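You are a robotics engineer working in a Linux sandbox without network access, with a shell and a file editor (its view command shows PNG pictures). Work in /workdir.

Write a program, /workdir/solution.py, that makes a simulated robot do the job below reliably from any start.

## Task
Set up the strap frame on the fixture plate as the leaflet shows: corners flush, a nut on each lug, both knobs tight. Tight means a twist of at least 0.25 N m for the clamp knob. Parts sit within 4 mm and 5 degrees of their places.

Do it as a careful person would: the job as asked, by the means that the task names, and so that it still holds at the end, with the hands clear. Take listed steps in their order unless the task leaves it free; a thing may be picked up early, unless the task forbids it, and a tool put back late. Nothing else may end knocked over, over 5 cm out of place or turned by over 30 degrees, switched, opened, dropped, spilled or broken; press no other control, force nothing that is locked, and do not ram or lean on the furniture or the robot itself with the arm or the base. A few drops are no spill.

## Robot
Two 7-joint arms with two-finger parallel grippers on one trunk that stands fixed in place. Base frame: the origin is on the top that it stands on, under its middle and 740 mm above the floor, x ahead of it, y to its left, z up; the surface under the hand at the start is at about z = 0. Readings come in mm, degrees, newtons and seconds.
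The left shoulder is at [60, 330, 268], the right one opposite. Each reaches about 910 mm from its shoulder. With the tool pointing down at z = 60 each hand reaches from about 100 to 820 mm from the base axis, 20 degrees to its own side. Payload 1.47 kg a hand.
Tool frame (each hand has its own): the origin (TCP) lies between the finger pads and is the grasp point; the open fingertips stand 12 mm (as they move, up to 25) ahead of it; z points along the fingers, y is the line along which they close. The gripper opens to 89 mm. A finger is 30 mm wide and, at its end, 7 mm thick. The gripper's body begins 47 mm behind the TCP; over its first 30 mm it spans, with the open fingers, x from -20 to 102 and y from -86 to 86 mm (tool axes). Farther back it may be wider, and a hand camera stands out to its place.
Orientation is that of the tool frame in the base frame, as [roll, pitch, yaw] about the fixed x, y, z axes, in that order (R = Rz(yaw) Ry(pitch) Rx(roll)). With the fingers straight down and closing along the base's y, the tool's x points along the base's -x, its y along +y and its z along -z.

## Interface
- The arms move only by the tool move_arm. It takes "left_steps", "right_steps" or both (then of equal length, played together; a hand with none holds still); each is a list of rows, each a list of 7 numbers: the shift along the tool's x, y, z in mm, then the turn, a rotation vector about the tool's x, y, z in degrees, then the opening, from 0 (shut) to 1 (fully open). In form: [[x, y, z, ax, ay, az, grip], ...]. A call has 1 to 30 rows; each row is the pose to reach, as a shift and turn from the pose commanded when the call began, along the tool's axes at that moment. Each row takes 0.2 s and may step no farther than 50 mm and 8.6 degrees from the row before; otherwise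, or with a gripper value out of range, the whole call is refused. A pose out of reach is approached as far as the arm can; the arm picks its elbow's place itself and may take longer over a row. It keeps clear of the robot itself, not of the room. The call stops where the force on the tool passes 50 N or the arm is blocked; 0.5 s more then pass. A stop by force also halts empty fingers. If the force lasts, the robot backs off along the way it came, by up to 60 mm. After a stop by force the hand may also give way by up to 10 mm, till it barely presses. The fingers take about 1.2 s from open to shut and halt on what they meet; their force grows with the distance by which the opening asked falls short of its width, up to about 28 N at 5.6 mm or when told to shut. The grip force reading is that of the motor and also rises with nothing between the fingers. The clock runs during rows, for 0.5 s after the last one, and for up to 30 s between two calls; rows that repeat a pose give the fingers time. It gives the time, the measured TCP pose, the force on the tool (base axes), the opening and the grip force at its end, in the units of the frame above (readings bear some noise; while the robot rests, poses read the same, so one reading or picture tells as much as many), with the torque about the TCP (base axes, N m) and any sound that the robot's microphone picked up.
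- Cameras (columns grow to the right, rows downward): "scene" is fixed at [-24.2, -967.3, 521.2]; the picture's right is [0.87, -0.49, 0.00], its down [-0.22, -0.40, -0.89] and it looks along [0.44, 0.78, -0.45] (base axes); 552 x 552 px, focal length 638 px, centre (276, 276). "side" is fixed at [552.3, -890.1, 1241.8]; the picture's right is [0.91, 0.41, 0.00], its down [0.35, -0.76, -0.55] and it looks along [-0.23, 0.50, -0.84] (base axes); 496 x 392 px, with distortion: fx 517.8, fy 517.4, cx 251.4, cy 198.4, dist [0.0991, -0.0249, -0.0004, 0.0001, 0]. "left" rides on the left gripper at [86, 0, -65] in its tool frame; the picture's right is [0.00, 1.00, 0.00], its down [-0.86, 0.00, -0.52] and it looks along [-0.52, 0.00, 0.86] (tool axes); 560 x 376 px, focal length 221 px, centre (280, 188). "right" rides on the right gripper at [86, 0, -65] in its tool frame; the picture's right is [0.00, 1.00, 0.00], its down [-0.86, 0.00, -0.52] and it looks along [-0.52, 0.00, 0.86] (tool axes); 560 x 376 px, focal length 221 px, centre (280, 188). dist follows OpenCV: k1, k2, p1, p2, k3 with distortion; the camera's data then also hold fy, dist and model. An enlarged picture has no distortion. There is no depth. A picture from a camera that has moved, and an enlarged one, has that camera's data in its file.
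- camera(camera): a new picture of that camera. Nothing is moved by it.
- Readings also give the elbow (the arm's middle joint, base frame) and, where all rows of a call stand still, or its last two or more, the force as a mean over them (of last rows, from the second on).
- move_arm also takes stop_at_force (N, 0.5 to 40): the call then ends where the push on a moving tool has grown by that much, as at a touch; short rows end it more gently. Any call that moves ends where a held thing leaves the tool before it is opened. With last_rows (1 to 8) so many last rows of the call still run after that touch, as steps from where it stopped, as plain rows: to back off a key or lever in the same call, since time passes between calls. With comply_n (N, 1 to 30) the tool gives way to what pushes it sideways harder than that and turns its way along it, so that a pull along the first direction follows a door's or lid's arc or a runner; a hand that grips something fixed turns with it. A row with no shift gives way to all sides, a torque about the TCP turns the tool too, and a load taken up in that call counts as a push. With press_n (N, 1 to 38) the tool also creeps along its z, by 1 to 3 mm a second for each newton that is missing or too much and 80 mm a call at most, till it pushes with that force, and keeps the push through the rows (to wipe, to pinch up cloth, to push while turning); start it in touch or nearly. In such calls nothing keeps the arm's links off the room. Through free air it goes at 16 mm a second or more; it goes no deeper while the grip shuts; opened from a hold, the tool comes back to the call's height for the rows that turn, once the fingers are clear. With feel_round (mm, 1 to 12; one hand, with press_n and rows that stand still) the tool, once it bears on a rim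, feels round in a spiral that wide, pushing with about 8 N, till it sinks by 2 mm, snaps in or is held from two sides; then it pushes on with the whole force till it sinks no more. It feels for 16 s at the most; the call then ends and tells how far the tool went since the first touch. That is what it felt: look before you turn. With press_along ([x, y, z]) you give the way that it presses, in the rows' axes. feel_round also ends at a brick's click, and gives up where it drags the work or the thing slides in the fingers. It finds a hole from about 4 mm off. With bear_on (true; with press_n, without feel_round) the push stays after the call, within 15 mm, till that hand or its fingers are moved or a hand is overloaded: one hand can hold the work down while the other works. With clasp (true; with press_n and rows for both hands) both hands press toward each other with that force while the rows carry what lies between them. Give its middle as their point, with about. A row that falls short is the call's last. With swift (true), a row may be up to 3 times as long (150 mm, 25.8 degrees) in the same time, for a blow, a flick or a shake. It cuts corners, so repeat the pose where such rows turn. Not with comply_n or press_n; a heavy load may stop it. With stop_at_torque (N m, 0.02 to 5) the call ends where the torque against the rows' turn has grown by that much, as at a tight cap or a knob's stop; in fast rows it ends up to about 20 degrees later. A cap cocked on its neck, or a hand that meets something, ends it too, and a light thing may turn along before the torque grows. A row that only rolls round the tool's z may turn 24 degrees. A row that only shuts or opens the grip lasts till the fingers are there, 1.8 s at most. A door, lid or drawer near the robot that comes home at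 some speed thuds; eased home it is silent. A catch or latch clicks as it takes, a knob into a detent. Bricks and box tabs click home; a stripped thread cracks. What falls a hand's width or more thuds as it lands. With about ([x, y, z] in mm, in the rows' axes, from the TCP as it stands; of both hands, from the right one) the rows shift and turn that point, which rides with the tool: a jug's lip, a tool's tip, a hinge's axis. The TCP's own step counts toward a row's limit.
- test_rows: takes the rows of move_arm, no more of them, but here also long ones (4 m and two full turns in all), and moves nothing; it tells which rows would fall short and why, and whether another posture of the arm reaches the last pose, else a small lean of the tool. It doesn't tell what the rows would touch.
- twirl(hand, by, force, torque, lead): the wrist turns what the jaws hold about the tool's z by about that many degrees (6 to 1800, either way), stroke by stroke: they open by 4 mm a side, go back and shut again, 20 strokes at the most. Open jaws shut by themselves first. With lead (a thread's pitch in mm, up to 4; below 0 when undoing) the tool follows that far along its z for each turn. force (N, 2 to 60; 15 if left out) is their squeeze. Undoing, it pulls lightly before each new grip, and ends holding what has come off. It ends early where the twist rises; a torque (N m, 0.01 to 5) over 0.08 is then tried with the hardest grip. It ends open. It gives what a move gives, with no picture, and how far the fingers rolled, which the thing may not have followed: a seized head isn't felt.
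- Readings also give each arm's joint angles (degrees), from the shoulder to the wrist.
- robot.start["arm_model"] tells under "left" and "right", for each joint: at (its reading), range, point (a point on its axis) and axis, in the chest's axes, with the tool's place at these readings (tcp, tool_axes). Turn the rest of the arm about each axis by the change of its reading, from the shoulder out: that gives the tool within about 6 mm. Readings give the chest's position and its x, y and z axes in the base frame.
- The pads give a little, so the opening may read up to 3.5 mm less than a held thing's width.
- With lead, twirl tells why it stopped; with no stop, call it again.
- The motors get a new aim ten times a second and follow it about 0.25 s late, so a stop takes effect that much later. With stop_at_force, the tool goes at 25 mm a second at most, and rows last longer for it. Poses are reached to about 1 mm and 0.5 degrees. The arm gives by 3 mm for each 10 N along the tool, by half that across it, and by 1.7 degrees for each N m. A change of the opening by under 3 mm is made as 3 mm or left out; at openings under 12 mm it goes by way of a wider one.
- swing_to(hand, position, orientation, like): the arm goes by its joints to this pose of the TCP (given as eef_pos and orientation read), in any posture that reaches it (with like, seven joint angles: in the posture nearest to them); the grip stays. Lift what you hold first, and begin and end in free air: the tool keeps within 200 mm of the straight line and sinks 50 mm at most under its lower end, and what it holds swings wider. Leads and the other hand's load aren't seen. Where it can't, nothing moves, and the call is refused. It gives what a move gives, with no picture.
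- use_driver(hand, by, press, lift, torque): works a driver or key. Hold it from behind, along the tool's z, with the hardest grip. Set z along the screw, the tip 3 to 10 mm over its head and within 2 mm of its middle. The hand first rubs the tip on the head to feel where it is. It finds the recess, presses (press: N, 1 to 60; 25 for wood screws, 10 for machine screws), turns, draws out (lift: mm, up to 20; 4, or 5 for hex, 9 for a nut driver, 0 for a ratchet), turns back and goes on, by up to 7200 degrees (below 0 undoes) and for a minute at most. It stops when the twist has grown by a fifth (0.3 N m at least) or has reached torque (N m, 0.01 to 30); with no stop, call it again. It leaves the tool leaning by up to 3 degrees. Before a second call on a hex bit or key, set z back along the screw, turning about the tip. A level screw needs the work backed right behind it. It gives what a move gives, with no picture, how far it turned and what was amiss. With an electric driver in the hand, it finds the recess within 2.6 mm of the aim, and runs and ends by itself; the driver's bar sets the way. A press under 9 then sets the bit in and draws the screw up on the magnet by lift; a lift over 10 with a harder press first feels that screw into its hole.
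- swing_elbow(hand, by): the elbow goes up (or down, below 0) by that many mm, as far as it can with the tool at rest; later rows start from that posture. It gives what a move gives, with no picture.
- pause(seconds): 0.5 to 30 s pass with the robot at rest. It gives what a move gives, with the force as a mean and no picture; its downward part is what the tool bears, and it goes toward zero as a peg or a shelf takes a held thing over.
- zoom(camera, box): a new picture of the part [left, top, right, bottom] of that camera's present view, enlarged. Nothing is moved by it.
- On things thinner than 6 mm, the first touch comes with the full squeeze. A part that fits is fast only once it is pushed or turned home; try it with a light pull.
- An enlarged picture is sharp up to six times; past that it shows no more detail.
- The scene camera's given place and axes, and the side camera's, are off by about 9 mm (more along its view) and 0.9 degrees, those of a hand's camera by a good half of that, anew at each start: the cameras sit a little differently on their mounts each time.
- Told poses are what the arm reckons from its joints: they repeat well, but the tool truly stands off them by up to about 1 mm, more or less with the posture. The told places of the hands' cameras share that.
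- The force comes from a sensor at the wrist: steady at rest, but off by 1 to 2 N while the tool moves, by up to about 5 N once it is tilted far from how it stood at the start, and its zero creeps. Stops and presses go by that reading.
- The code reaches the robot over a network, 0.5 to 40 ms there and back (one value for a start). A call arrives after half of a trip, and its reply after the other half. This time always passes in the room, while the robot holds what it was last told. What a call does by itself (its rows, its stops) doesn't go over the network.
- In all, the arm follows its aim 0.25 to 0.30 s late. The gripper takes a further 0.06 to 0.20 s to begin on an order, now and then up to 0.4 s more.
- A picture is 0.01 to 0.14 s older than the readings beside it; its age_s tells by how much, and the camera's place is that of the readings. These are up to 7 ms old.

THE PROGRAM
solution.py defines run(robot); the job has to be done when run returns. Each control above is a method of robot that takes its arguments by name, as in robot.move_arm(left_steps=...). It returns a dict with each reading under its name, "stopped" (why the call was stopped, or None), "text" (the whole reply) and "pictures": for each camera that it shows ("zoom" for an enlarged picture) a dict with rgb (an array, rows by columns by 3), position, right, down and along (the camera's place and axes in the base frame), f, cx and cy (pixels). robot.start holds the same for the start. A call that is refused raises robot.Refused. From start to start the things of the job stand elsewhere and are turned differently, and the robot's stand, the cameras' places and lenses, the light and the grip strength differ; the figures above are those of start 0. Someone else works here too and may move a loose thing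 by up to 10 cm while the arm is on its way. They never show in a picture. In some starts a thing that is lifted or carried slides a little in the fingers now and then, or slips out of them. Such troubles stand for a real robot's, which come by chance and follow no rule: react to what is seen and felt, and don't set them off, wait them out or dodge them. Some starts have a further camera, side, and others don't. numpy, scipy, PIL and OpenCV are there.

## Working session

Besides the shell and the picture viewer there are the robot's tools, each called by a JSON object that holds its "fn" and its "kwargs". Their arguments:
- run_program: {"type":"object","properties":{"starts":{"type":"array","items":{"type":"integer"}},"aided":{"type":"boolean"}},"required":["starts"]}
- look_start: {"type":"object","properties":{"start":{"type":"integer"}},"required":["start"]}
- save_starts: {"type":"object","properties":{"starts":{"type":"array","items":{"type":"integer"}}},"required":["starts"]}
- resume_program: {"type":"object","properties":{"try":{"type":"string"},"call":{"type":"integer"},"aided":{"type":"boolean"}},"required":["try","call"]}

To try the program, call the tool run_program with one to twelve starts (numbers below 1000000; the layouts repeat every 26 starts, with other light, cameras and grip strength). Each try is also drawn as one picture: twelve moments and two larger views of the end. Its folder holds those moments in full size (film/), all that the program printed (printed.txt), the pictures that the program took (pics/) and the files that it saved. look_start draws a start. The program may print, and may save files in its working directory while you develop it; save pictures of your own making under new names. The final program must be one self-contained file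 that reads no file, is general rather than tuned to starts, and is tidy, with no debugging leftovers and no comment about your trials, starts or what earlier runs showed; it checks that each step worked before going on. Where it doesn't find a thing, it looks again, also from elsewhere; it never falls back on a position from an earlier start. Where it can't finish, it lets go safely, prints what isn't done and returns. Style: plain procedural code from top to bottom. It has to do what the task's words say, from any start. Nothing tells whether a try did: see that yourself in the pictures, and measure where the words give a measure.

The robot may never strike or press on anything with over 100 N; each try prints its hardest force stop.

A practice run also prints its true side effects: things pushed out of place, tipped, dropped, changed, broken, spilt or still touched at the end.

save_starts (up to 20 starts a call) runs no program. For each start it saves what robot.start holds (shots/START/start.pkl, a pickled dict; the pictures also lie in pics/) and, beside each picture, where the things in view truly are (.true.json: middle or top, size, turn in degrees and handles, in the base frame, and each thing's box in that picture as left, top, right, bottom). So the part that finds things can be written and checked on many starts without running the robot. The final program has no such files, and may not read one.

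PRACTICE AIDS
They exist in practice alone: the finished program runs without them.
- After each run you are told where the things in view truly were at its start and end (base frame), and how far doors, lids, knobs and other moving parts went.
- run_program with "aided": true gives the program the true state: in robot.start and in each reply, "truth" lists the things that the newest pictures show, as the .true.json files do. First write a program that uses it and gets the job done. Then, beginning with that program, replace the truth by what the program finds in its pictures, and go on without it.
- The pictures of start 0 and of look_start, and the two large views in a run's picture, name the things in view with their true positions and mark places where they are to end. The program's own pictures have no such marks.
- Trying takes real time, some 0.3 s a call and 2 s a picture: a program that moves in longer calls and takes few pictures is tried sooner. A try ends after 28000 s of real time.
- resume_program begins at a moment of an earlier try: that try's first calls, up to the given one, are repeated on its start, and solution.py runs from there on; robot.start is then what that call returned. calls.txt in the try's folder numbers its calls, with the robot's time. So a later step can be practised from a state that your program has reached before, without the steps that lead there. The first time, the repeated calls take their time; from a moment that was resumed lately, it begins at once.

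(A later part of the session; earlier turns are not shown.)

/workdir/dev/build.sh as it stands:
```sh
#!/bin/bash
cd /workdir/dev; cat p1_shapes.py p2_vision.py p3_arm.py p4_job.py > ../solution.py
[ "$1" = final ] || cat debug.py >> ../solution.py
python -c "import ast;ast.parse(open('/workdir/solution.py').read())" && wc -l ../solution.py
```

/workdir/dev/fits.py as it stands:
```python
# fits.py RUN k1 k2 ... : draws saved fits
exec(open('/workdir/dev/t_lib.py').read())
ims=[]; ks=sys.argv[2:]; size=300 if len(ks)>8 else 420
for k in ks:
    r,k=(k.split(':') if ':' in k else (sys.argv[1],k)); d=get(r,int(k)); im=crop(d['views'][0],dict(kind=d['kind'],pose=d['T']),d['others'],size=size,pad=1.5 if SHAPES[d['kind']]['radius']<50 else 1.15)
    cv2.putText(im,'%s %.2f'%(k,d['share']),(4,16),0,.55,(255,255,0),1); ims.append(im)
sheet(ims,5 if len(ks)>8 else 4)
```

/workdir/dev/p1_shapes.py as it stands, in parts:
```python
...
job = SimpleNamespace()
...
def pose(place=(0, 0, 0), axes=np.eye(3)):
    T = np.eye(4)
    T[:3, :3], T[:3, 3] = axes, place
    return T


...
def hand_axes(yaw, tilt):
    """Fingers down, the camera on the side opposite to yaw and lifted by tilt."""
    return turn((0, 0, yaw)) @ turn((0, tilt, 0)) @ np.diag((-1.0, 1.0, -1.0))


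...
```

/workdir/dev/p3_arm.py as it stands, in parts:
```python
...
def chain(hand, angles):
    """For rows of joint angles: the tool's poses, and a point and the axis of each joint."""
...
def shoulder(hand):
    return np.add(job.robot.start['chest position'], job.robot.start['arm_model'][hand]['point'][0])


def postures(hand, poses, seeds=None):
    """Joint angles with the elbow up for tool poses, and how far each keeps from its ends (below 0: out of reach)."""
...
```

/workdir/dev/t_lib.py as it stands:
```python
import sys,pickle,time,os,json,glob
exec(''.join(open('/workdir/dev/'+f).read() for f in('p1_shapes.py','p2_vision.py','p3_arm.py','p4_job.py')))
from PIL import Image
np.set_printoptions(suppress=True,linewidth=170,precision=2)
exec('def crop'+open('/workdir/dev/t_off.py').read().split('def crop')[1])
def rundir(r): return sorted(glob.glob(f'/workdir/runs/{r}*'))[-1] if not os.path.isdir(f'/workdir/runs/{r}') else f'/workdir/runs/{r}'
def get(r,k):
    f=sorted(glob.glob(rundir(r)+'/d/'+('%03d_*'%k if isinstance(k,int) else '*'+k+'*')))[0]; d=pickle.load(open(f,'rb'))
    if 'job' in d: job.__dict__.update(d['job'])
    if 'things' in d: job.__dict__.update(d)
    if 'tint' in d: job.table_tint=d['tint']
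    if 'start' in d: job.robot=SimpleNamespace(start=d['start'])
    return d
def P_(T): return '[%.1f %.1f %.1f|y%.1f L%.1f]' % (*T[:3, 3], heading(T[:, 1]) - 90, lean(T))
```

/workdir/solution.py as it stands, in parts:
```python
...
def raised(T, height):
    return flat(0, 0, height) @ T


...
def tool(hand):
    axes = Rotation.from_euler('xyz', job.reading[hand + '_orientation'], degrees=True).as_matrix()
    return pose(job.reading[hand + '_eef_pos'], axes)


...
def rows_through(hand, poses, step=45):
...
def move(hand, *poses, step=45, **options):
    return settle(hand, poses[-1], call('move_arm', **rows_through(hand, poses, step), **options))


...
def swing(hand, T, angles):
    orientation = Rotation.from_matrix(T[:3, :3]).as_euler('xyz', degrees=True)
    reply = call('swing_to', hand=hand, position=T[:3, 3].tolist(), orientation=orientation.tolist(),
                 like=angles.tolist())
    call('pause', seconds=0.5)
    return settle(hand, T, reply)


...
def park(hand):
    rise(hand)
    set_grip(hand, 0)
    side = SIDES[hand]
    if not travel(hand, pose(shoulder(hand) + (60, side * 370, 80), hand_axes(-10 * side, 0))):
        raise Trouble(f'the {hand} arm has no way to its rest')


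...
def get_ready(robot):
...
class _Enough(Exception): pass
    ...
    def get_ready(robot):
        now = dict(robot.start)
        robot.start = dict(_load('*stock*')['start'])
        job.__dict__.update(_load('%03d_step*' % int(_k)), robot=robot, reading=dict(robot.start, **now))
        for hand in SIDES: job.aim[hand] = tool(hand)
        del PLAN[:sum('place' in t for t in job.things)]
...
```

```bash
cd /workdir; export OMP_NUM_THREADS=1; awk '$1>=470 && $1<=486' runs/015_start11/say.txt | cut -c1-200; awk '$1>=516 && $1<=527' runs/015_start11/say.txt | grep -v err | cut -c1-170; awk '$1>=125 && $1<=141' runs/015_start0/say.txt | grep -v err| cut -c1-220; python dev/fits.py 015_start11 115 116 118 119
```

```text
 470  1693       move_ r [354.3 207.1  40.1] F [-1.1 -1.3  1.5] w 58.0 24.5 t635 {'stop_at_force': 10}  
 470  1693          err [-0.3  0.3  1.4] 0.3
 471  1694       move_ r [354.4 207.1  39. ] F [-0.4 -0.1 -0.3] w 71.6 0.1 t636   
 471  1694          err [-0.2  0.3  0.3] 0.2
 472  1695       move_ r [353.9 206.8 150.5] F [-0.6  0.2 -0.7] w 71.6 0.0 t638   
 472  1695          err [-0.6 -0.3  0.5] 0.2
 473  1696    fit 112 plate_here plate share 0.95 d [-0.6 -0.2  0.4] [-0.   0.1 -0. ]
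 474  1697    fit 113 <genexpr> lug share 0.94 d [ 0.2  0.7 -0.8] [-0.   0.   0.1]
 474  1697 misfit lug [ 0.2  0.7 -0.8] 0.1
 474  1697 STEP lug [ -25. -125.] 114
 474  1697 plan lug [410.7 -150.5 16.8|y-179.9 L0.7] -> [306.3 -43.9 17.8|y0.1 L0.0] right cost 0.7 pick [410.6 -150.3 39.6|y-89.9 L0.7] place [306.3 -43.9 40.6|y-89.9 L0.0] open 72/72
 475  1699       swing r [ 411.  -149.   150.3] F [-0.5  0.2 -0.3] w 71.6 0.1 t641   
 476  1699          err [0.8 0.5 0.3] 0.1
 478  1701       move_ r [ 410.  -150.1  150.1] F [-0.3  0.  -0.5] w 71.6 0.1 t644   
 478  1701          err [-0.2 -0.5  0.1] 0.1
 479  1701    fit 115 sight lug share 0.46 d [-0.9  2.2  0. ] [ 0.  -0.   0.9]
 480  1702       move_ r [ 410.3 -148.1   65.3] F [-0.5  0.3 -0.5] w 71.6 0.2 t646   
 480  1702          err [0.7 0.  0.7] 0.2
 481  1703    fit 116 sight lug share 0.51 d [0.1 0.7 0. ] [ 0.  -0.  -0.9]
 482  1704       move_ r [ 409.5 -147.2   64.8] F [-0.4  0.3 -0.3] w 71.6 0.2 t647   
 482  1704          err [-0.2  0.2  0.2] 0.2
 483  1706       move_ r [ 409.5 -147.3   39.7] F [-0.5  0.2 -0.5] w 71.6 0.2 t650 {'stop_at_force': 4}  
 483  1706          err [-0.2  0.1  0.1] 0.2
 484  1707       move_ r [ 414.  -145.6   48.8] F [-2.6 -0.9 10.2] w 20.5 24.9 t652  stopped in row 1 (right hand): the held thing left the tool; the commanded pose is now the measured one 
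 485  1709       move_ r [ 413.5 -145.5   49. ] F [-0.3  0.1 -0.5] w 71.6 0.1 t655   
 485  1709          err [-0.5  0.1  0.2] 0.2
 485  1709 TROUBLE the fingers did not close on the lug
 486  1711       move_ r [ 412.2 -146.2  145.5] F [-0.6 -0.2 -0.4] w 71.6 0.0 t657   
 486  1711          err [ 0.2 -0.5 -4.5] 0.8
 516  1744       swing r [ 449.4 -146.3  150. ] F [-1.1 -0.1 -0.2] w 0.0 19.9 t688   
 519  1746       move_ r [ 449.5 -146.2  149.9] F [-1.3  0.1 -0.1] w 71.6 0.1 t691   
 520  1747    fit 118 sight lug share 0.52 d [0.4 0.2 0. ] [-0.   0.   4.3]
 521  1748       move_ r [ 437.6 -147.    60.1] F [-1.1 -0.3 -0.3] w 71.6 0.1 t693   
 522  1749    fit 119 sight lug share 0.46 d [0.3 0.1 0. ] [ 0.  -0.   2.8]
 523  1750       move_ r [ 438.2 -146.1   60. ] F [-1.   0.2 -0.6] w 71.6 0.1 t694   
 524  1752       move_ r [ 438.  -146.1   33.3] F [-1.  -0.2 -0.4] w 71.6 0.1 t697 {'stop_at_force': 4}  
 525  1754       move_ r [ 440.8 -145.9   36.5] F [-0.1  0.3  0.9] w 0.0 18.0 t699  stopped in row 1 (right hand): the held thing left the tool; the commanded pose is now
 526  1756       move_ r [ 440.4 -145.5   36.1] F [-0.9  0.4 -0.1] w 71.6 0.0 t701   
 526  1756 TROUBLE the fingers did not close on the lug
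 527  1757       move_ r [ 451.8 -144.   149.6] F [-1.   0.1 -0.6] w 71.6 0.0 t703   
 125  1147       move_ r [405.3 -45.4  48.4] F [-0.4  0.1  0.4] w 38.8 0.0 t200   
 126  1148       move_ r [404.8 -45.9 149.6] F [-0.5  0.1  0.1] w 38.8 0.0 t202   
 127  1149    fit 12 plate_here plate share 0.92 d [ 0.1  0.2 -0.2] [ 0.1 -0.   0. ]
 128  1149    fit 13 <genexpr> stop pin share 0.73 d [0.2 0.3 0.6] [-0. -0. -1.]
 128  1149 misfit stop pin [0.2 0.3 0.6] 0.0
 128  1149 STEP stop pin [ 75. -75.] 14
 128  1173 plan stop pin [111.1 -237.5 0.0|y-5.4 L0.0] -> [406.0 -194.6 6.2|y-0.0 L0.0] right cost 4.7 pick [117.0 -229.2 43.1|y-125.4 L34.0] place [415.9 -191.9 49.4|y-165.0 L34.0] open 39/39
 129  1185       swing r [ 135.2 -203.5  150.1] F [-0.3  0.   0.5] w 38.8 0.1 t224   
 132  1186       move_ r [ 135.3 -203.2  150.1] F [-0.3  0.2  0.6] w 44.8 0.0 t226   
 133  1187    fit 15 sight stop pin share 0.88 d [-0.  -0.2  0. ] [0.  0.  3.8]
 134  1187       move_ r [ 116.3 -229.5   79.8] F [-0.3 -0.4  0.5] w 44.8 0.1 t227   
 135  1188    fit 16 sight stop pin share 0.88 d [-0.1 -0.3  0. ] [0.  0.  3.2]
 136  1188       move_ r [ 116.4 -229.3   80. ] F [-0.4  0.   0.5] w 38.8 0.0 t229   
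 137  1191       move_ r [ 116.7 -229.7   42.9] F [-0.3  0.   0.4] w 38.8 0.1 t232 {'stop_at_force': 4}  
 138  1192       move_ r [ 116.7 -229.8   42.9] F [-0.3 -0.3  0.5] w 24.8 27.8 t234   
 139  1193       move_ r [ 134.9 -203.6  150.6] F [-0.3  0.1  0.5] w 0.0 14.1 t235  stopped in row 6 (right hand): the held thing left the tool; the commanded pose is now the measured one 
 139  1193 TROUBLE the stop pin has slipped out of the fingers
 139  1227 plan stop pin [85.5 -445.9 0.0|y-9.3 L0.0] -> [406.0 -194.6 6.2|y-0.0 L0.0] right cost 4.6 pick [86.5 -456.1 43.1|y-264.3 L34.0] place [415.9 -191.9 49.4|y-165.0 L34.0] open 39/39
 140  1248       swing r [ 207.3 -295.9  151. ] F [ 0.1 -0.3  0.3] w 0.0 22.8 t267   
```

View /workdir/m1.png

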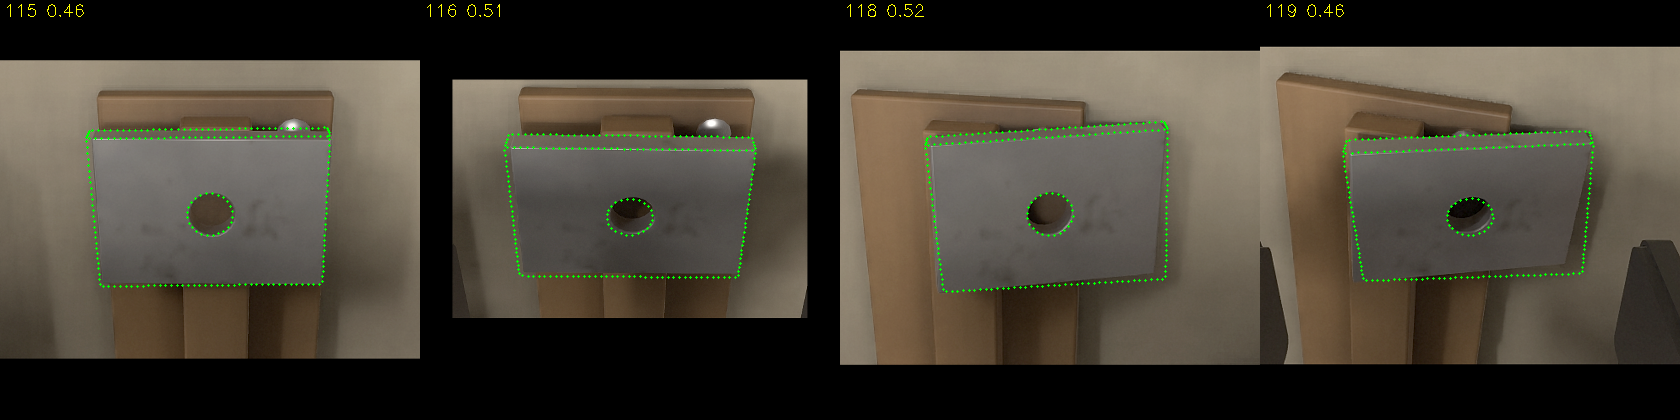

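```bash
cd /workdir; export OMP_NUM_THREADS=1; cat > dev/t_reach.py <<'E'
exec(open('/workdir/dev/t_lib.py').read())
get('015_start6','stock')
m=job.robot.start['arm_model']['left']; print(np.array(m['range']).T, shoulder('left'), shoulder('right'))
z=np.zeros((1,7)); P,pts,h=chain('left',z); print(pts[0]-shoulder('left'),h[0],P[0,:3,3]-shoulder('left'))
links_clear=lambda h,p: np.ones(len(p),bool)
rng=np.random.default_rng(0); lo,hi=np.array(m['range']).T
for zz in (35,150):
  for r in (120,140,160,180,200,220,240):
    T=pose(shoulder('left')*(1,1,0)+(r,0,zz),hand_axes(180,0))
    a,room=postures('left',[T]); 
    seeds=np.tile((0,-20,0,150,0,40,0.),(200,1))+rng.uniform(-1,1,(200,7))*(90,40,90,30,180,60,100)
    b,rb=postures('left',[T]*200,np.clip(seeds,lo+5,hi-5))
    print(zz,r,a[0].round(),room.round(),'|',(rb>0).sum(),b[rb.argmax()].round(),rb.max().round())
for r,zz in((375,348),(375,200),(430,250),(430,160)):
    T=pose(shoulder('left')*(1,1,0)+(0,r,zz),hand_axes(-10,0)); a,room=postures('left',[T]); P,pts,h=chain('left',a); print(r,zz,a.round(),(pts[0,[3,5]]-shoulder('left')*(1,1,0)).round().tolist())
E
python dev/t_reach.py; grep -E "plan long|plan stop" runs/015_start6/say.txt runs/015_start3/say.txt | cut -c1-230 | head -20
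```

```text
[[-175. -116. -175.   -3. -175.  -95. -175.]
 [ 175.  118.  175.  181.  175.  178.  175.]] [ 60.  329.9 268. ] [  60.  -330.1  268. ]
[[   0.      0.      0.  ]
 [   0.      0.      0.  ]
 [   0.04   -0.02  292.99]
 [  52.48   -0.02  293.04]
 [ -25.02    0.03  635.56]
 [ -25.02    0.03  635.56]
 [-101.04   -0.03  732.51]] [[ 0.  0. -1.]
 [-0.  1.  0.]
 [ 0.  0. -1.]
 [-0.  1.  0.]
 [-0.  0. -1.]
 [-0.  1.  0.]
 [ 0.  0. -1.]] [-101.07   -0.08  882.31]
35 120 [  -0. -112.   -0.  177.   -0.  105.   -0.] [-1.] | 8 [ -55.  -19.   39.  171. -152.  -26.  138.] 6.0
35 140 [  -0. -112.   -0.  177.   -0.   98.   -0.] [-1.] | 16 [ -59.  -15.   46.  167. -155.  -26.  143.] 10.0
35 160 [  -0. -112.   -0.  177.   -0.   93.   -0.] [-1.] | 14 [ -89.  -30.   69.  168. -127.  -36.  110.] 9.0
35 180 [  0. -48.  -0. 177.  -0.  40.  -0.] [-1.] | 16 [  96.  -35.  -76.  165.  122.  -40. -107.] 12.0
35 200 [  0. -33.  -0. 177.  -0.  30.  -0.] [-1.] | 27 [ 102.  -47.  -82.  163.  112.  -52. -100.] 14.0
35 220 [ -0. -25.  -0. 177.  -0.  26.  -0.] [-1.] | 34 [105. -57. -86. 160. 106. -61. -98.] 17.0
35 240 [ -0. -19.  -0. 175.   0.  24.  -0.] [2.] | 164 [ -67.   24.   81.  150.  135.  -34. -128.] 27.0
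150 120 [ -0. -93.  -0. 177.  -0.  93.  -0.] [-1.] | 29 [ -54.  -46.   29.  164. -156.  -60.  135.] 13.0
150 140 [ -0. -83.  -0. 177.  -0.  84.  -0.] [-1.] | 37 [  52.  -39.  -31.  160.  157.  -57. -140.] 14.0
150 160 [ -0. -74.  -0. 177.  -0.  77.  -0.] [-1.] | 54 [ -70.  -44.   44.  159. -147.  -61.  127.] 18.0
150 180 [ -0. -65.  -0. 175.  -0.  71.  -0.] [2.] | 161 [ -77.  -45.   50.  156. -142.  -63.  123.] 21.0
150 200 [ -0. -58.  -0. 172.  -0.  65.  -0.] [5.] | 165 [  83.  -45.  -56.  153.  139.  -64. -122.] 24.0
150 220 [ -0. -51.  -0. 170.  -0.  61.  -0.] [7.] | 169 [ -74.  -30.   56.  146. -150.  -55.  140.] 21.0
150 240 [ -0. -44.  -0. 167.   0.  58.  -0.] [10.] | 167 [  94.  -47.  -66.  146.  134.  -67. -120.] 24.0
375 348 [[-91. -20.   1. 117.   0.  83.  80.]] [[2.0, -51.0, 561.0], [0.0, 299.0, 595.0]]
375 200 [[-91. -16.   1. 139.   0.  58.  80.]] [[2.0, -32.0, 564.0], [0.0, 299.0, 447.0]]
430 250 [[-91.  -8.   1. 122.   0.  66.  80.]] [[1.0, 10.0, 566.0], [0.0, 354.0, 497.0]]
430 160 [[-91.  -3.   1. 132.   0.  51.  80.]] [[0.0, 39.0, 563.0], [0.0, 354.0, 407.0]]
runs/015_start6/say.txt: 103  1140 plan stop pin [169.5 -361.2 0.0|y5.9 L0.0] -> [406.3 53.9 6.1|y0.0 L0.0] right cost 5.0 pick [177.5 -367.6 43.1|y-219.1 L34.0] place [413.5 61.1 49.2|y-135.0 L34.0] open 39/39
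runs/015_start6/say.txt: 131  1188 plan stop pin [531.4 -501.5 0.0|y-2.9 L0.0] -> [406.3 -96.1 6.1|y0.0 L0.0] right cost 0.4 pick [531.4 -501.5 42.2|y-197.9 L0.0] place [406.3 -96.1 48.3|y-150.0 L0.0] open 39/39
runs/015_start6/say.txt: 157  1215 plan stop pin [540.3 -300.3 0.0|y4.8 L0.0] -> [256.3 53.9 6.1|y0.0 L0.0] right cost 0.4 pick [540.3 -300.3 42.2|y-175.2 L0.0] place [256.3 53.9 48.3|y-120.0 L0.0] open 39/39
runs/015_start6/say.txt: 181  1242 plan stop pin [500.6 -108.0 0.0|y12.8 L0.0] -> [256.3 -96.1 6.1|y0.0 L0.0] right cost 1.0 pick [500.6 -108.0 42.2|y-137.2 L0.0] place [256.3 -96.1 48.3|y-135.0 L0.0] open 39/39
runs/015_start6/say.txt: 271  1364 plan long tube [96.1 166.3 0.0|y25.7 L0.0] -> [381.3 -21.1 18.1|y-270.0 L0.0] right cost 6.4 pick [84.4 160.7 31.8|y25.7 L34.0] place [381.3 -34.1 49.8|y-270.0 L34.0] open 39/39
runs/015_start6/say.txt: 279  1398 plan long tube [96.1 166.3 0.0|y25.7 L0.0] -> [381.3 -21.1 18.1|y-270.0 L0.0] left cost 6.5 pick [84.4 160.7 31.8|y25.7 L34.0] place [381.3 -34.1 49.8|y-270.0 L34.0] open 39/39
runs/015_start6/say.txt: 286  1437 plan long tube [96.1 166.3 0.0|y25.7 L0.0] -> [381.3 -21.1 18.1|y-270.0 L0.0] right cost 6.8 pick [84.4 160.7 31.8|y-154.3 L34.0] place [381.3 -8.1 49.8|y-270.0 L34.0] open 39/39
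runs/015_start6/say.txt: 311  1489 plan long tube [96.1 166.3 0.0|y25.7 L0.0] -> [381.3 -21.1 18.1|y-270.0 L0.0] right cost 6.8 pick [63.7 150.7 31.7|y25.7 L24.0] place [381.3 14.9 49.8|y-90.0 L24.0] open 39/39
runs/015_start6/say.txt: 316  1527 plan long tube [96.1 166.3 0.0|y25.7 L0.0] -> [381.3 -21.1 18.1|y-270.0 L0.0] left cost 7.2 pick [90.7 163.7 30.4|y-154.3 L34.0] place [381.3 -27.1 48.5|y-90.0 L34.0] open 39/39
runs/015_start6/say.txt: 323  1571 plan long tube [96.1 166.3 0.0|y25.7 L0.0] -> [381.3 -21.1 18.1|y-270.0 L0.0] left cost 7.4 pick [63.7 150.7 31.7|y25.7 L24.0] place [381.3 -57.1 49.8|y-270.0 L24.0] open 39/39
runs/015_start3/say.txt: 101  1097 plan stop pin [494.8 -478.8 -0.0|y-7.0 L0.0] -> [405.7 -44.7 5.9|y0.0 L0.0] right cost 0.3 pick [494.8 -478.8 42.2|y-202.0 L0.0] place [405.7 -44.7 48.2|y-135.0 L0.0] open 39/39
runs/015_start3/say.txt: 127  1179 plan stop pin [110.4 -186.2 0.0|y-12.4 L0.0] -> [405.7 -194.7 5.9|y0.0 L0.0] right cost 3.8 pick [112.0 -179.0 44.7|y-102.4 L24.0] place [412.9 -192.7 50.6|y-165.0 L24.0] open 39/39
runs/015_start3/say.txt: 151  1232 plan stop pin [216.1 -195.9 0.0|y12.2 L0.0] -> [255.7 -44.7 5.9|y0.0 L0.0] left cost 2.1 pick [217.6 -191.2 46.2|y72.2 L0.0] place [253.2 -40.4 52.2|y-240.0 L0.0] open 39/39
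runs/015_start3/say.txt: 167  1262 plan stop pin [216.1 -195.9 0.0|y12.2 L0.0] -> [255.7 -44.7 5.9|y0.0 L0.0] left cost 1.9 pick [218.8 -191.7 46.2|y57.2 L0.0] place [253.2 -40.4 52.2|y-240.0 L0.0] open 39/39
runs/015_start3/say.txt: 174  1278 plan stop pin [216.1 -195.9 0.0|y12.2 L0.0] -> [255.7 -44.7 5.9|y0.0 L0.0] left cost 1.9 pick [219.8 -192.6 46.2|y42.2 L0.0] place [253.2 -40.4 52.2|y-240.0 L0.0] open 39/39
runs/015_start3/say.txt: 181  1293 plan stop pin [216.1 -195.9 0.0|y12.2 L0.0] -> [255.7 -44.7 5.9|y0.0 L0.0] left cost 1.9 pick [220.5 -193.6 46.2|y27.2 L0.0] place [253.2 -40.4 52.2|y-240.0 L0.0] open 39/39
runs/015_start3/say.txt: 243  1377 plan stop pin [452.3 -270.7 12.5|y-3.7 L90.0] -> [255.7 -194.7 5.9|y0.0 L0.0] None
runs/015_start3/say.txt: 243  1379 plan stop pin [452.3 -270.7 12.5|y-3.7 L90.0] -> [345.0 130.0 0.0|y0.0 L0.0] None
runs/015_start3/say.txt: 243  1380 plan stop pin [452.3 -270.7 12.5|y-3.7 L90.0] -> [265.0 105.0 0.0|y0.0 L0.0] None
runs/015_start3/say.txt: 243  1382 plan stop pin [452.3 -270.7 12.5|y-3.7 L90.0] -> [420.0 95.0 0.0|y0.0 L0.0] None
```

```bash
cd /workdir; cat > dev/exp1.py <<'E'

def run(robot):
    np.set_printoptions(suppress=True, linewidth=200, precision=0)
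    get_ready(robot)
    out = open('say.txt', 'w')
    def say(*a): print(*a, file=out, flush=True)
    def go(hand, T, a):
        try:
            ok = swing(hand, T, a); return ok, np.array(job.reading[hand + '_joint angles'])
        except robot.Refused as x: return 'REFUSED', str(x)[:80]
    def short(hand, poses):
        t = robot.test_rows(**rows_through(hand, poses))['text']; return t[:330].replace('\n', ' ')
    park('left')
    say('park', job.reading['left_joint angles'], job.reading['left_elbow'])
    S = shoulder('left') * (1, 1, 0)
    for pr, pz in ((375, 348), (440, 260)):
        T = pose(S + (0, pr, pz), hand_axes(-10, 0)); say('PARK', pr, go('left', T, postures('left', [T])[0][0]), job.reading['left_elbow'])
        for az, yaw in ((-90, 180), (-50, 130), (-50, 40)):
            u = np.array((np.cos(np.radians(az)), np.sin(np.radians(az)), 0))
            for r in (260, 220, 190, 160, 130):
                T = pose(S + r * u + (0, 0, 150), hand_axes(yaw, 0))
                res = go('right', T, postures('right', [T])[0][0])
                say(az, yaw, r, res[0])
                if res[0] == 'REFUSED':
                    say('   rows', short('right', [T, raised(T, -110)])); 
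                    T = pose(S + 130 * u + (0, 0, 150), hand_axes(yaw, 0)); say('   rows130', short('right', [T])); break
            T = pose(S + 300 * u + (0, 0, 200), hand_axes(yaw, 0)); go('right', T, postures('right', [T])[0][0])
    park('right')
    for az in (-60,):
        u = np.array((np.cos(np.radians(az)), np.sin(np.radians(az)), 0))
        for sg in (1, -1):
            for r in (200, 160, 135, 115):
                T = pose(S + r * u + (0, 0, 150), hand_axes(az + 90 * sg, 0))
                seeds = np.array([[-az + s * 55, -35, -s * 35, 160, s * 150, -50, j7] for s in (1, -1) for j7 in (-120, 0, 120)], float)
                a, room = postures('left', [T] * 6, seeds)
                k = room.argmax()
                say('flip', sg, r, a[k], room, go('left', T, a[k]))
                say('   rows', short('left', [raised(T, -110)]))
                move('left', raised(T, -90)); say('   down', tool('left')[:3, 3] - T[:3, 3], job.reading['left_joint angles'], job.reading['left_elbow'], job.reading['stopped'])
                move('left', raised(job.aim['left'], 90))
    park('left')
    say('end')
E
cat dev/p[1-4]*.py dev/exp1.py > solution.py
```

```text
(no output)
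```

{"fn": "run_program", "kwargs": {"starts": [2]}}

```text
start 2: the program ran to its end; ended at 154 s after 132 calls; force stops 0; side effects: none; picture: runs/016_start2/film.png
truly, at the start (base frame, mm): stop pin middle [217.0, -360.0, 21.0], turned 127.0 degrees; stop pin middle [104.0, -518.0, 21.0], turned 0.0 degrees; stop pin middle [357.0, -595.0, 21.0], turned 90.0 degrees; stop pin middle [184.0, -169.0, 21.0], turned -10.0 degrees; locating pin middle [141.0, -217.0, 24.0], turned -128.0 degrees; strap lug middle [411.0, -352.0, 18.0], turned -90.0 degrees; weld nut middle [533.0, -534.0, 5.0], turned -142.0 degrees; long frame tube middle [324.0, 361.0, 13.0], turned -2.0 degrees; short frame tube middle [493.0, 237.0, 13.0], turned -27.0 degrees; clamp bar middle [479.0, 83.0, 5.0], turned -85.0 degrees; thick washer middle [411.0, -472.0, 18.0], turned -90.0 degrees; locating pin middle [530.0, -223.0, 24.0], turned -178.0 degrees; strap lug middle [411.0, -414.0, 18.0], turned -90.0 degrees; weld nut middle [485.0, -211.0, 5.0], turned 123.0 degrees; long frame tube middle [346.0, 166.0, 13.0], turned -14.0 degrees; short frame tube middle [506.0, -37.0, 13.0], turned -177.0 degrees
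truly, at the end (base frame, mm): stop pin middle [217.0, -360.0, 21.0], turned 127.0 degrees; stop pin middle [104.0, -518.0, 21.0], turned 0.0 degrees; stop pin middle [357.0, -595.0, 21.0], turned 90.0 degrees; stop pin middle [184.0, -169.0, 21.0], turned -10.0 degrees; locating pin middle [141.0, -217.0, 24.0], turned -128.0 degrees; strap lug middle [411.0, -352.0, 18.0], turned -90.0 degrees; weld nut middle [533.0, -534.0, 5.0], turned -142.0 degrees; long frame tube middle [324.0, 361.0, 13.0], turned -2.0 degrees; short frame tube middle [493.0, 237.0, 13.0], turned -27.0 degrees; clamp bar middle [479.0, 83.0, 5.0], turned -85.0 degrees; thick washer middle [411.0, -472.0, 18.0], turned -90.0 degrees; locating pin middle [530.0, -223.0, 24.0], turned -178.0 degrees; strap lug middle [411.0, -414.0, 18.0], turned -90.0 degrees; weld nut middle [485.0, -211.0, 5.0], turned 123.0 degrees; long frame tube middle [346.0, 166.0, 13.0], turned -14.0 degrees; short frame tube middle [506.0, -37.0, 13.0], turned -177.0 degrees
```

```bash
cd /workdir; cat runs/016_start2/say.txt | cut -c1-400; dev/build.sh
```

```text
park [-78.5, -20.0, -1.7, 117.2, -0.8, 82.6, 90.1] [47.8, 281.0, 560.9]
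PARK 375 (np.True_, array([-89., -20.,  -1., 117.,  -0.,  83.,  80.])) [57.9, 279.1, 561.0]
-90 180 260 True
-90 180 220 True
-90 180 190 True
-90 180 160 True
-90 180 130 REFUSED
   rows right hand would fall short: row 1, 2, 3, 4 (row 1: the arm would meet the other arm; short by 20.0 mm and 0.0 degrees; another posture of the arm reaches the last pose)
   rows130 right hand would fall short: row 1 (row 1: the arm would meet the other arm; short by 20.0 mm and 0.0 degrees; no clear posture reaches the last pose from here; it does with the tool turned by [15.0, 0.0, 0.0] degrees about the base axes)
-50 130 260 True
-50 130 220 True
-50 130 190 True
-50 130 160 REFUSED
   rows right hand would fall short: row 1, 2, 3, 4 (row 1: the arm would meet the other arm; short by 16.0 mm and 0.0 degrees; another posture of the arm reaches the last pose)
   rows130 right hand would fall short: row 1, 2 (row 1: the arm would meet the other arm; short by 16.0 mm and 0.0 degrees; no clear posture reaches the last pose from here; it does with the tool turned by [11.0, 10.0, 0.0] degrees about the base axes)
-50 40 260 True
-50 40 220 True
-50 40 190 True
-50 40 160 REFUSED
   rows right hand would fall short: row 1, 2, 3, 4 (row 1: the arm would meet the other arm; short by 16.0 mm and 0.0 degrees; another posture of the arm reaches the last pose)
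   rows130 right hand would fall short: row 1, 2 (row 1: the arm would meet the other arm; short by 16.0 mm and 0.0 degrees; no clear posture reaches the last pose from here; it does with the tool turned by [11.0, 10.0, 0.0] degrees about the base axes)
PARK 440 (np.True_, array([-88.,  -7.,  -2., 119.,  -0.,  68.,  80.])) [59.0, 347.0, 565.1]
-90 180 260 True
-90 180 220 True
-90 180 190 True
-90 180 160 True
-90 180 130 True
-50 130 260 True
-50 130 220 True
-50 130 190 True
-50 130 160 True
-50 130 130 REFUSED
   rows right hand would fall short: row 1, 2, 3, 4 (row 1: the arm would meet the other arm; short by 26.0 mm and 0.0 degrees; another posture of the arm reaches the last pose)
   rows130 right hand would fall short: row 1 (row 1: the arm would meet the other arm; short by 26.0 mm and 0.0 degrees; no clear posture reaches the last pose from here; it does with the tool turned by [10.0, -11.0, 0.0] degrees about the base axes)
-50 40 260 True
-50 40 220 True
-50 40 190 True
-50 40 160 True
-50 40 130 REFUSED
   rows right hand would fall short: row 1, 2, 3, 4 (row 1: the arm would meet the other arm; short by 26.0 mm and 0.0 degrees; another posture of the arm reaches the last pose)
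   rows130 right hand would fall short: row 1 (row 1: the arm would meet the other arm; short by 26.0 mm and 0.0 degrees; no clear posture reaches the last pose from here; it does with the tool turned by [1.0, 15.0, 0.0] degrees about the base axes)
flip 1 200 [130. -33. -50. 150. 150. -56. 132.] [-1.  7. 21.  6. 15. 11.] (np.True_, array([125., -30., -48., 150., 153., -54., 128.]))
   rows every row is in reach
   down [  0.  -0. -90.] [140.7, -13.6, -71.1, 154.2, 155.9, -32.8, 120.6] [131.8, 325.1, 557.0] None
flip 1 160 [130. -44. -43. 158. 147. -61. 143.] [-1. 13. 19.  9. 16. 17.] (np.True_, array([124., -40., -41., 158., 150., -59., 137.]))
   rows every row is in reach
   down [  0.  -0. -90.] [131.1, -24.0, -55.4, 163.7, 145.3, -35.9, 137.6] [152.9, 371.1, 548.1] None
flip 1 135 [   1.  -44.   34.  162. -153.  -60.   43.] [-1. 15. 14. 10. 12. 15.] ('REFUSED', 'it found no way there; nothing moved')
   rows every row is in reach
   down [  0.   1. -90.] [125.6, -28.8, -47.0, 169.2, 144.4, -37.1, 142.1] [155.0, 397.1, 542.0] None
flip 1 115 [113. -47. -28. 165. 157. -61. 135.] [ 0. 12. 11.  7.  9. 12.] ('REFUSED', 'it found no way there; nothing moved')
   rows left hand would fall short: row 2, 3 (row 2: the arm would meet the robot's body; short by 25.0 mm and 0.0 degrees; no clear posture reaches the last pose from here; it does with the tool turned by [13.0, 8.0, 0.0] degrees about the base axes)
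   down [  5.  -9. -41.] [143.3, -59.8, -48.3, 171.2, 135.2, -65.8, 165.9] [272.1, 439.0, 446.0] None
flip -1 200 [ -10.  -33.   50.  150. -150.  -56. -132.] [11. 15.  9. 21.  7. -1.] (np.True_, array([  -7.,  -31.,   49.,  150., -152.,  -55., -130.]))
   rows every row is in reach
   down [ -0.  -0. -90.] [-21.7, -15.5, 70.6, 154.9, -152.6, -33.4, -125.4] [21.1, 261.2, 555.0] None
flip -1 160 [ -10.  -44.   43.  158. -147.  -61. -143.] [17. 16.  9. 19. 13. -1.] ('REFUSED', 'it found no way there; nothing moved')
   rows every row is in reach
   down [ -1.   0. -90.] [-1.6, -19.1, 48.8, 162.8, -153.0, -32.9, -127.8] [-2.1, 289.0, 556.0] None
flip -1 135 [119. -44. -34. 162. 153. -60. -43.] [15. 12. 10. 14. 15. -1.] ('REFUSED', 'it found no way there; nothing moved')
   rows every row is in reach
   down [ -0.   0. -90.] [11.9, -21.2, 35.4, 167.0, -157.1, -32.7, -124.3] [-11.0, 313.9, 557.1] None
flip -1 115 [   7.  -47.   28.  165. -157.  -61. -135.] [12.  9.  7. 11. 12. -1.] ('REFUSED', 'it found no way there; nothing moved')
   rows left hand would fall short: row 3 (row 3: the arm would meet the robot's body; short by 34.0 mm and 0.0 degrees; no clear posture reaches the last pose from here; it does with the tool turned by [13.0, 8.0, 0.0] degrees about the base axes)
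   down [  2.  -3. -74.] [28.0, -25.7, 21.5, 168.5, -164.6, -36.6, -115.1] [-22.1, 352.1, 553.1] None
end
1543 ../solution.py
```

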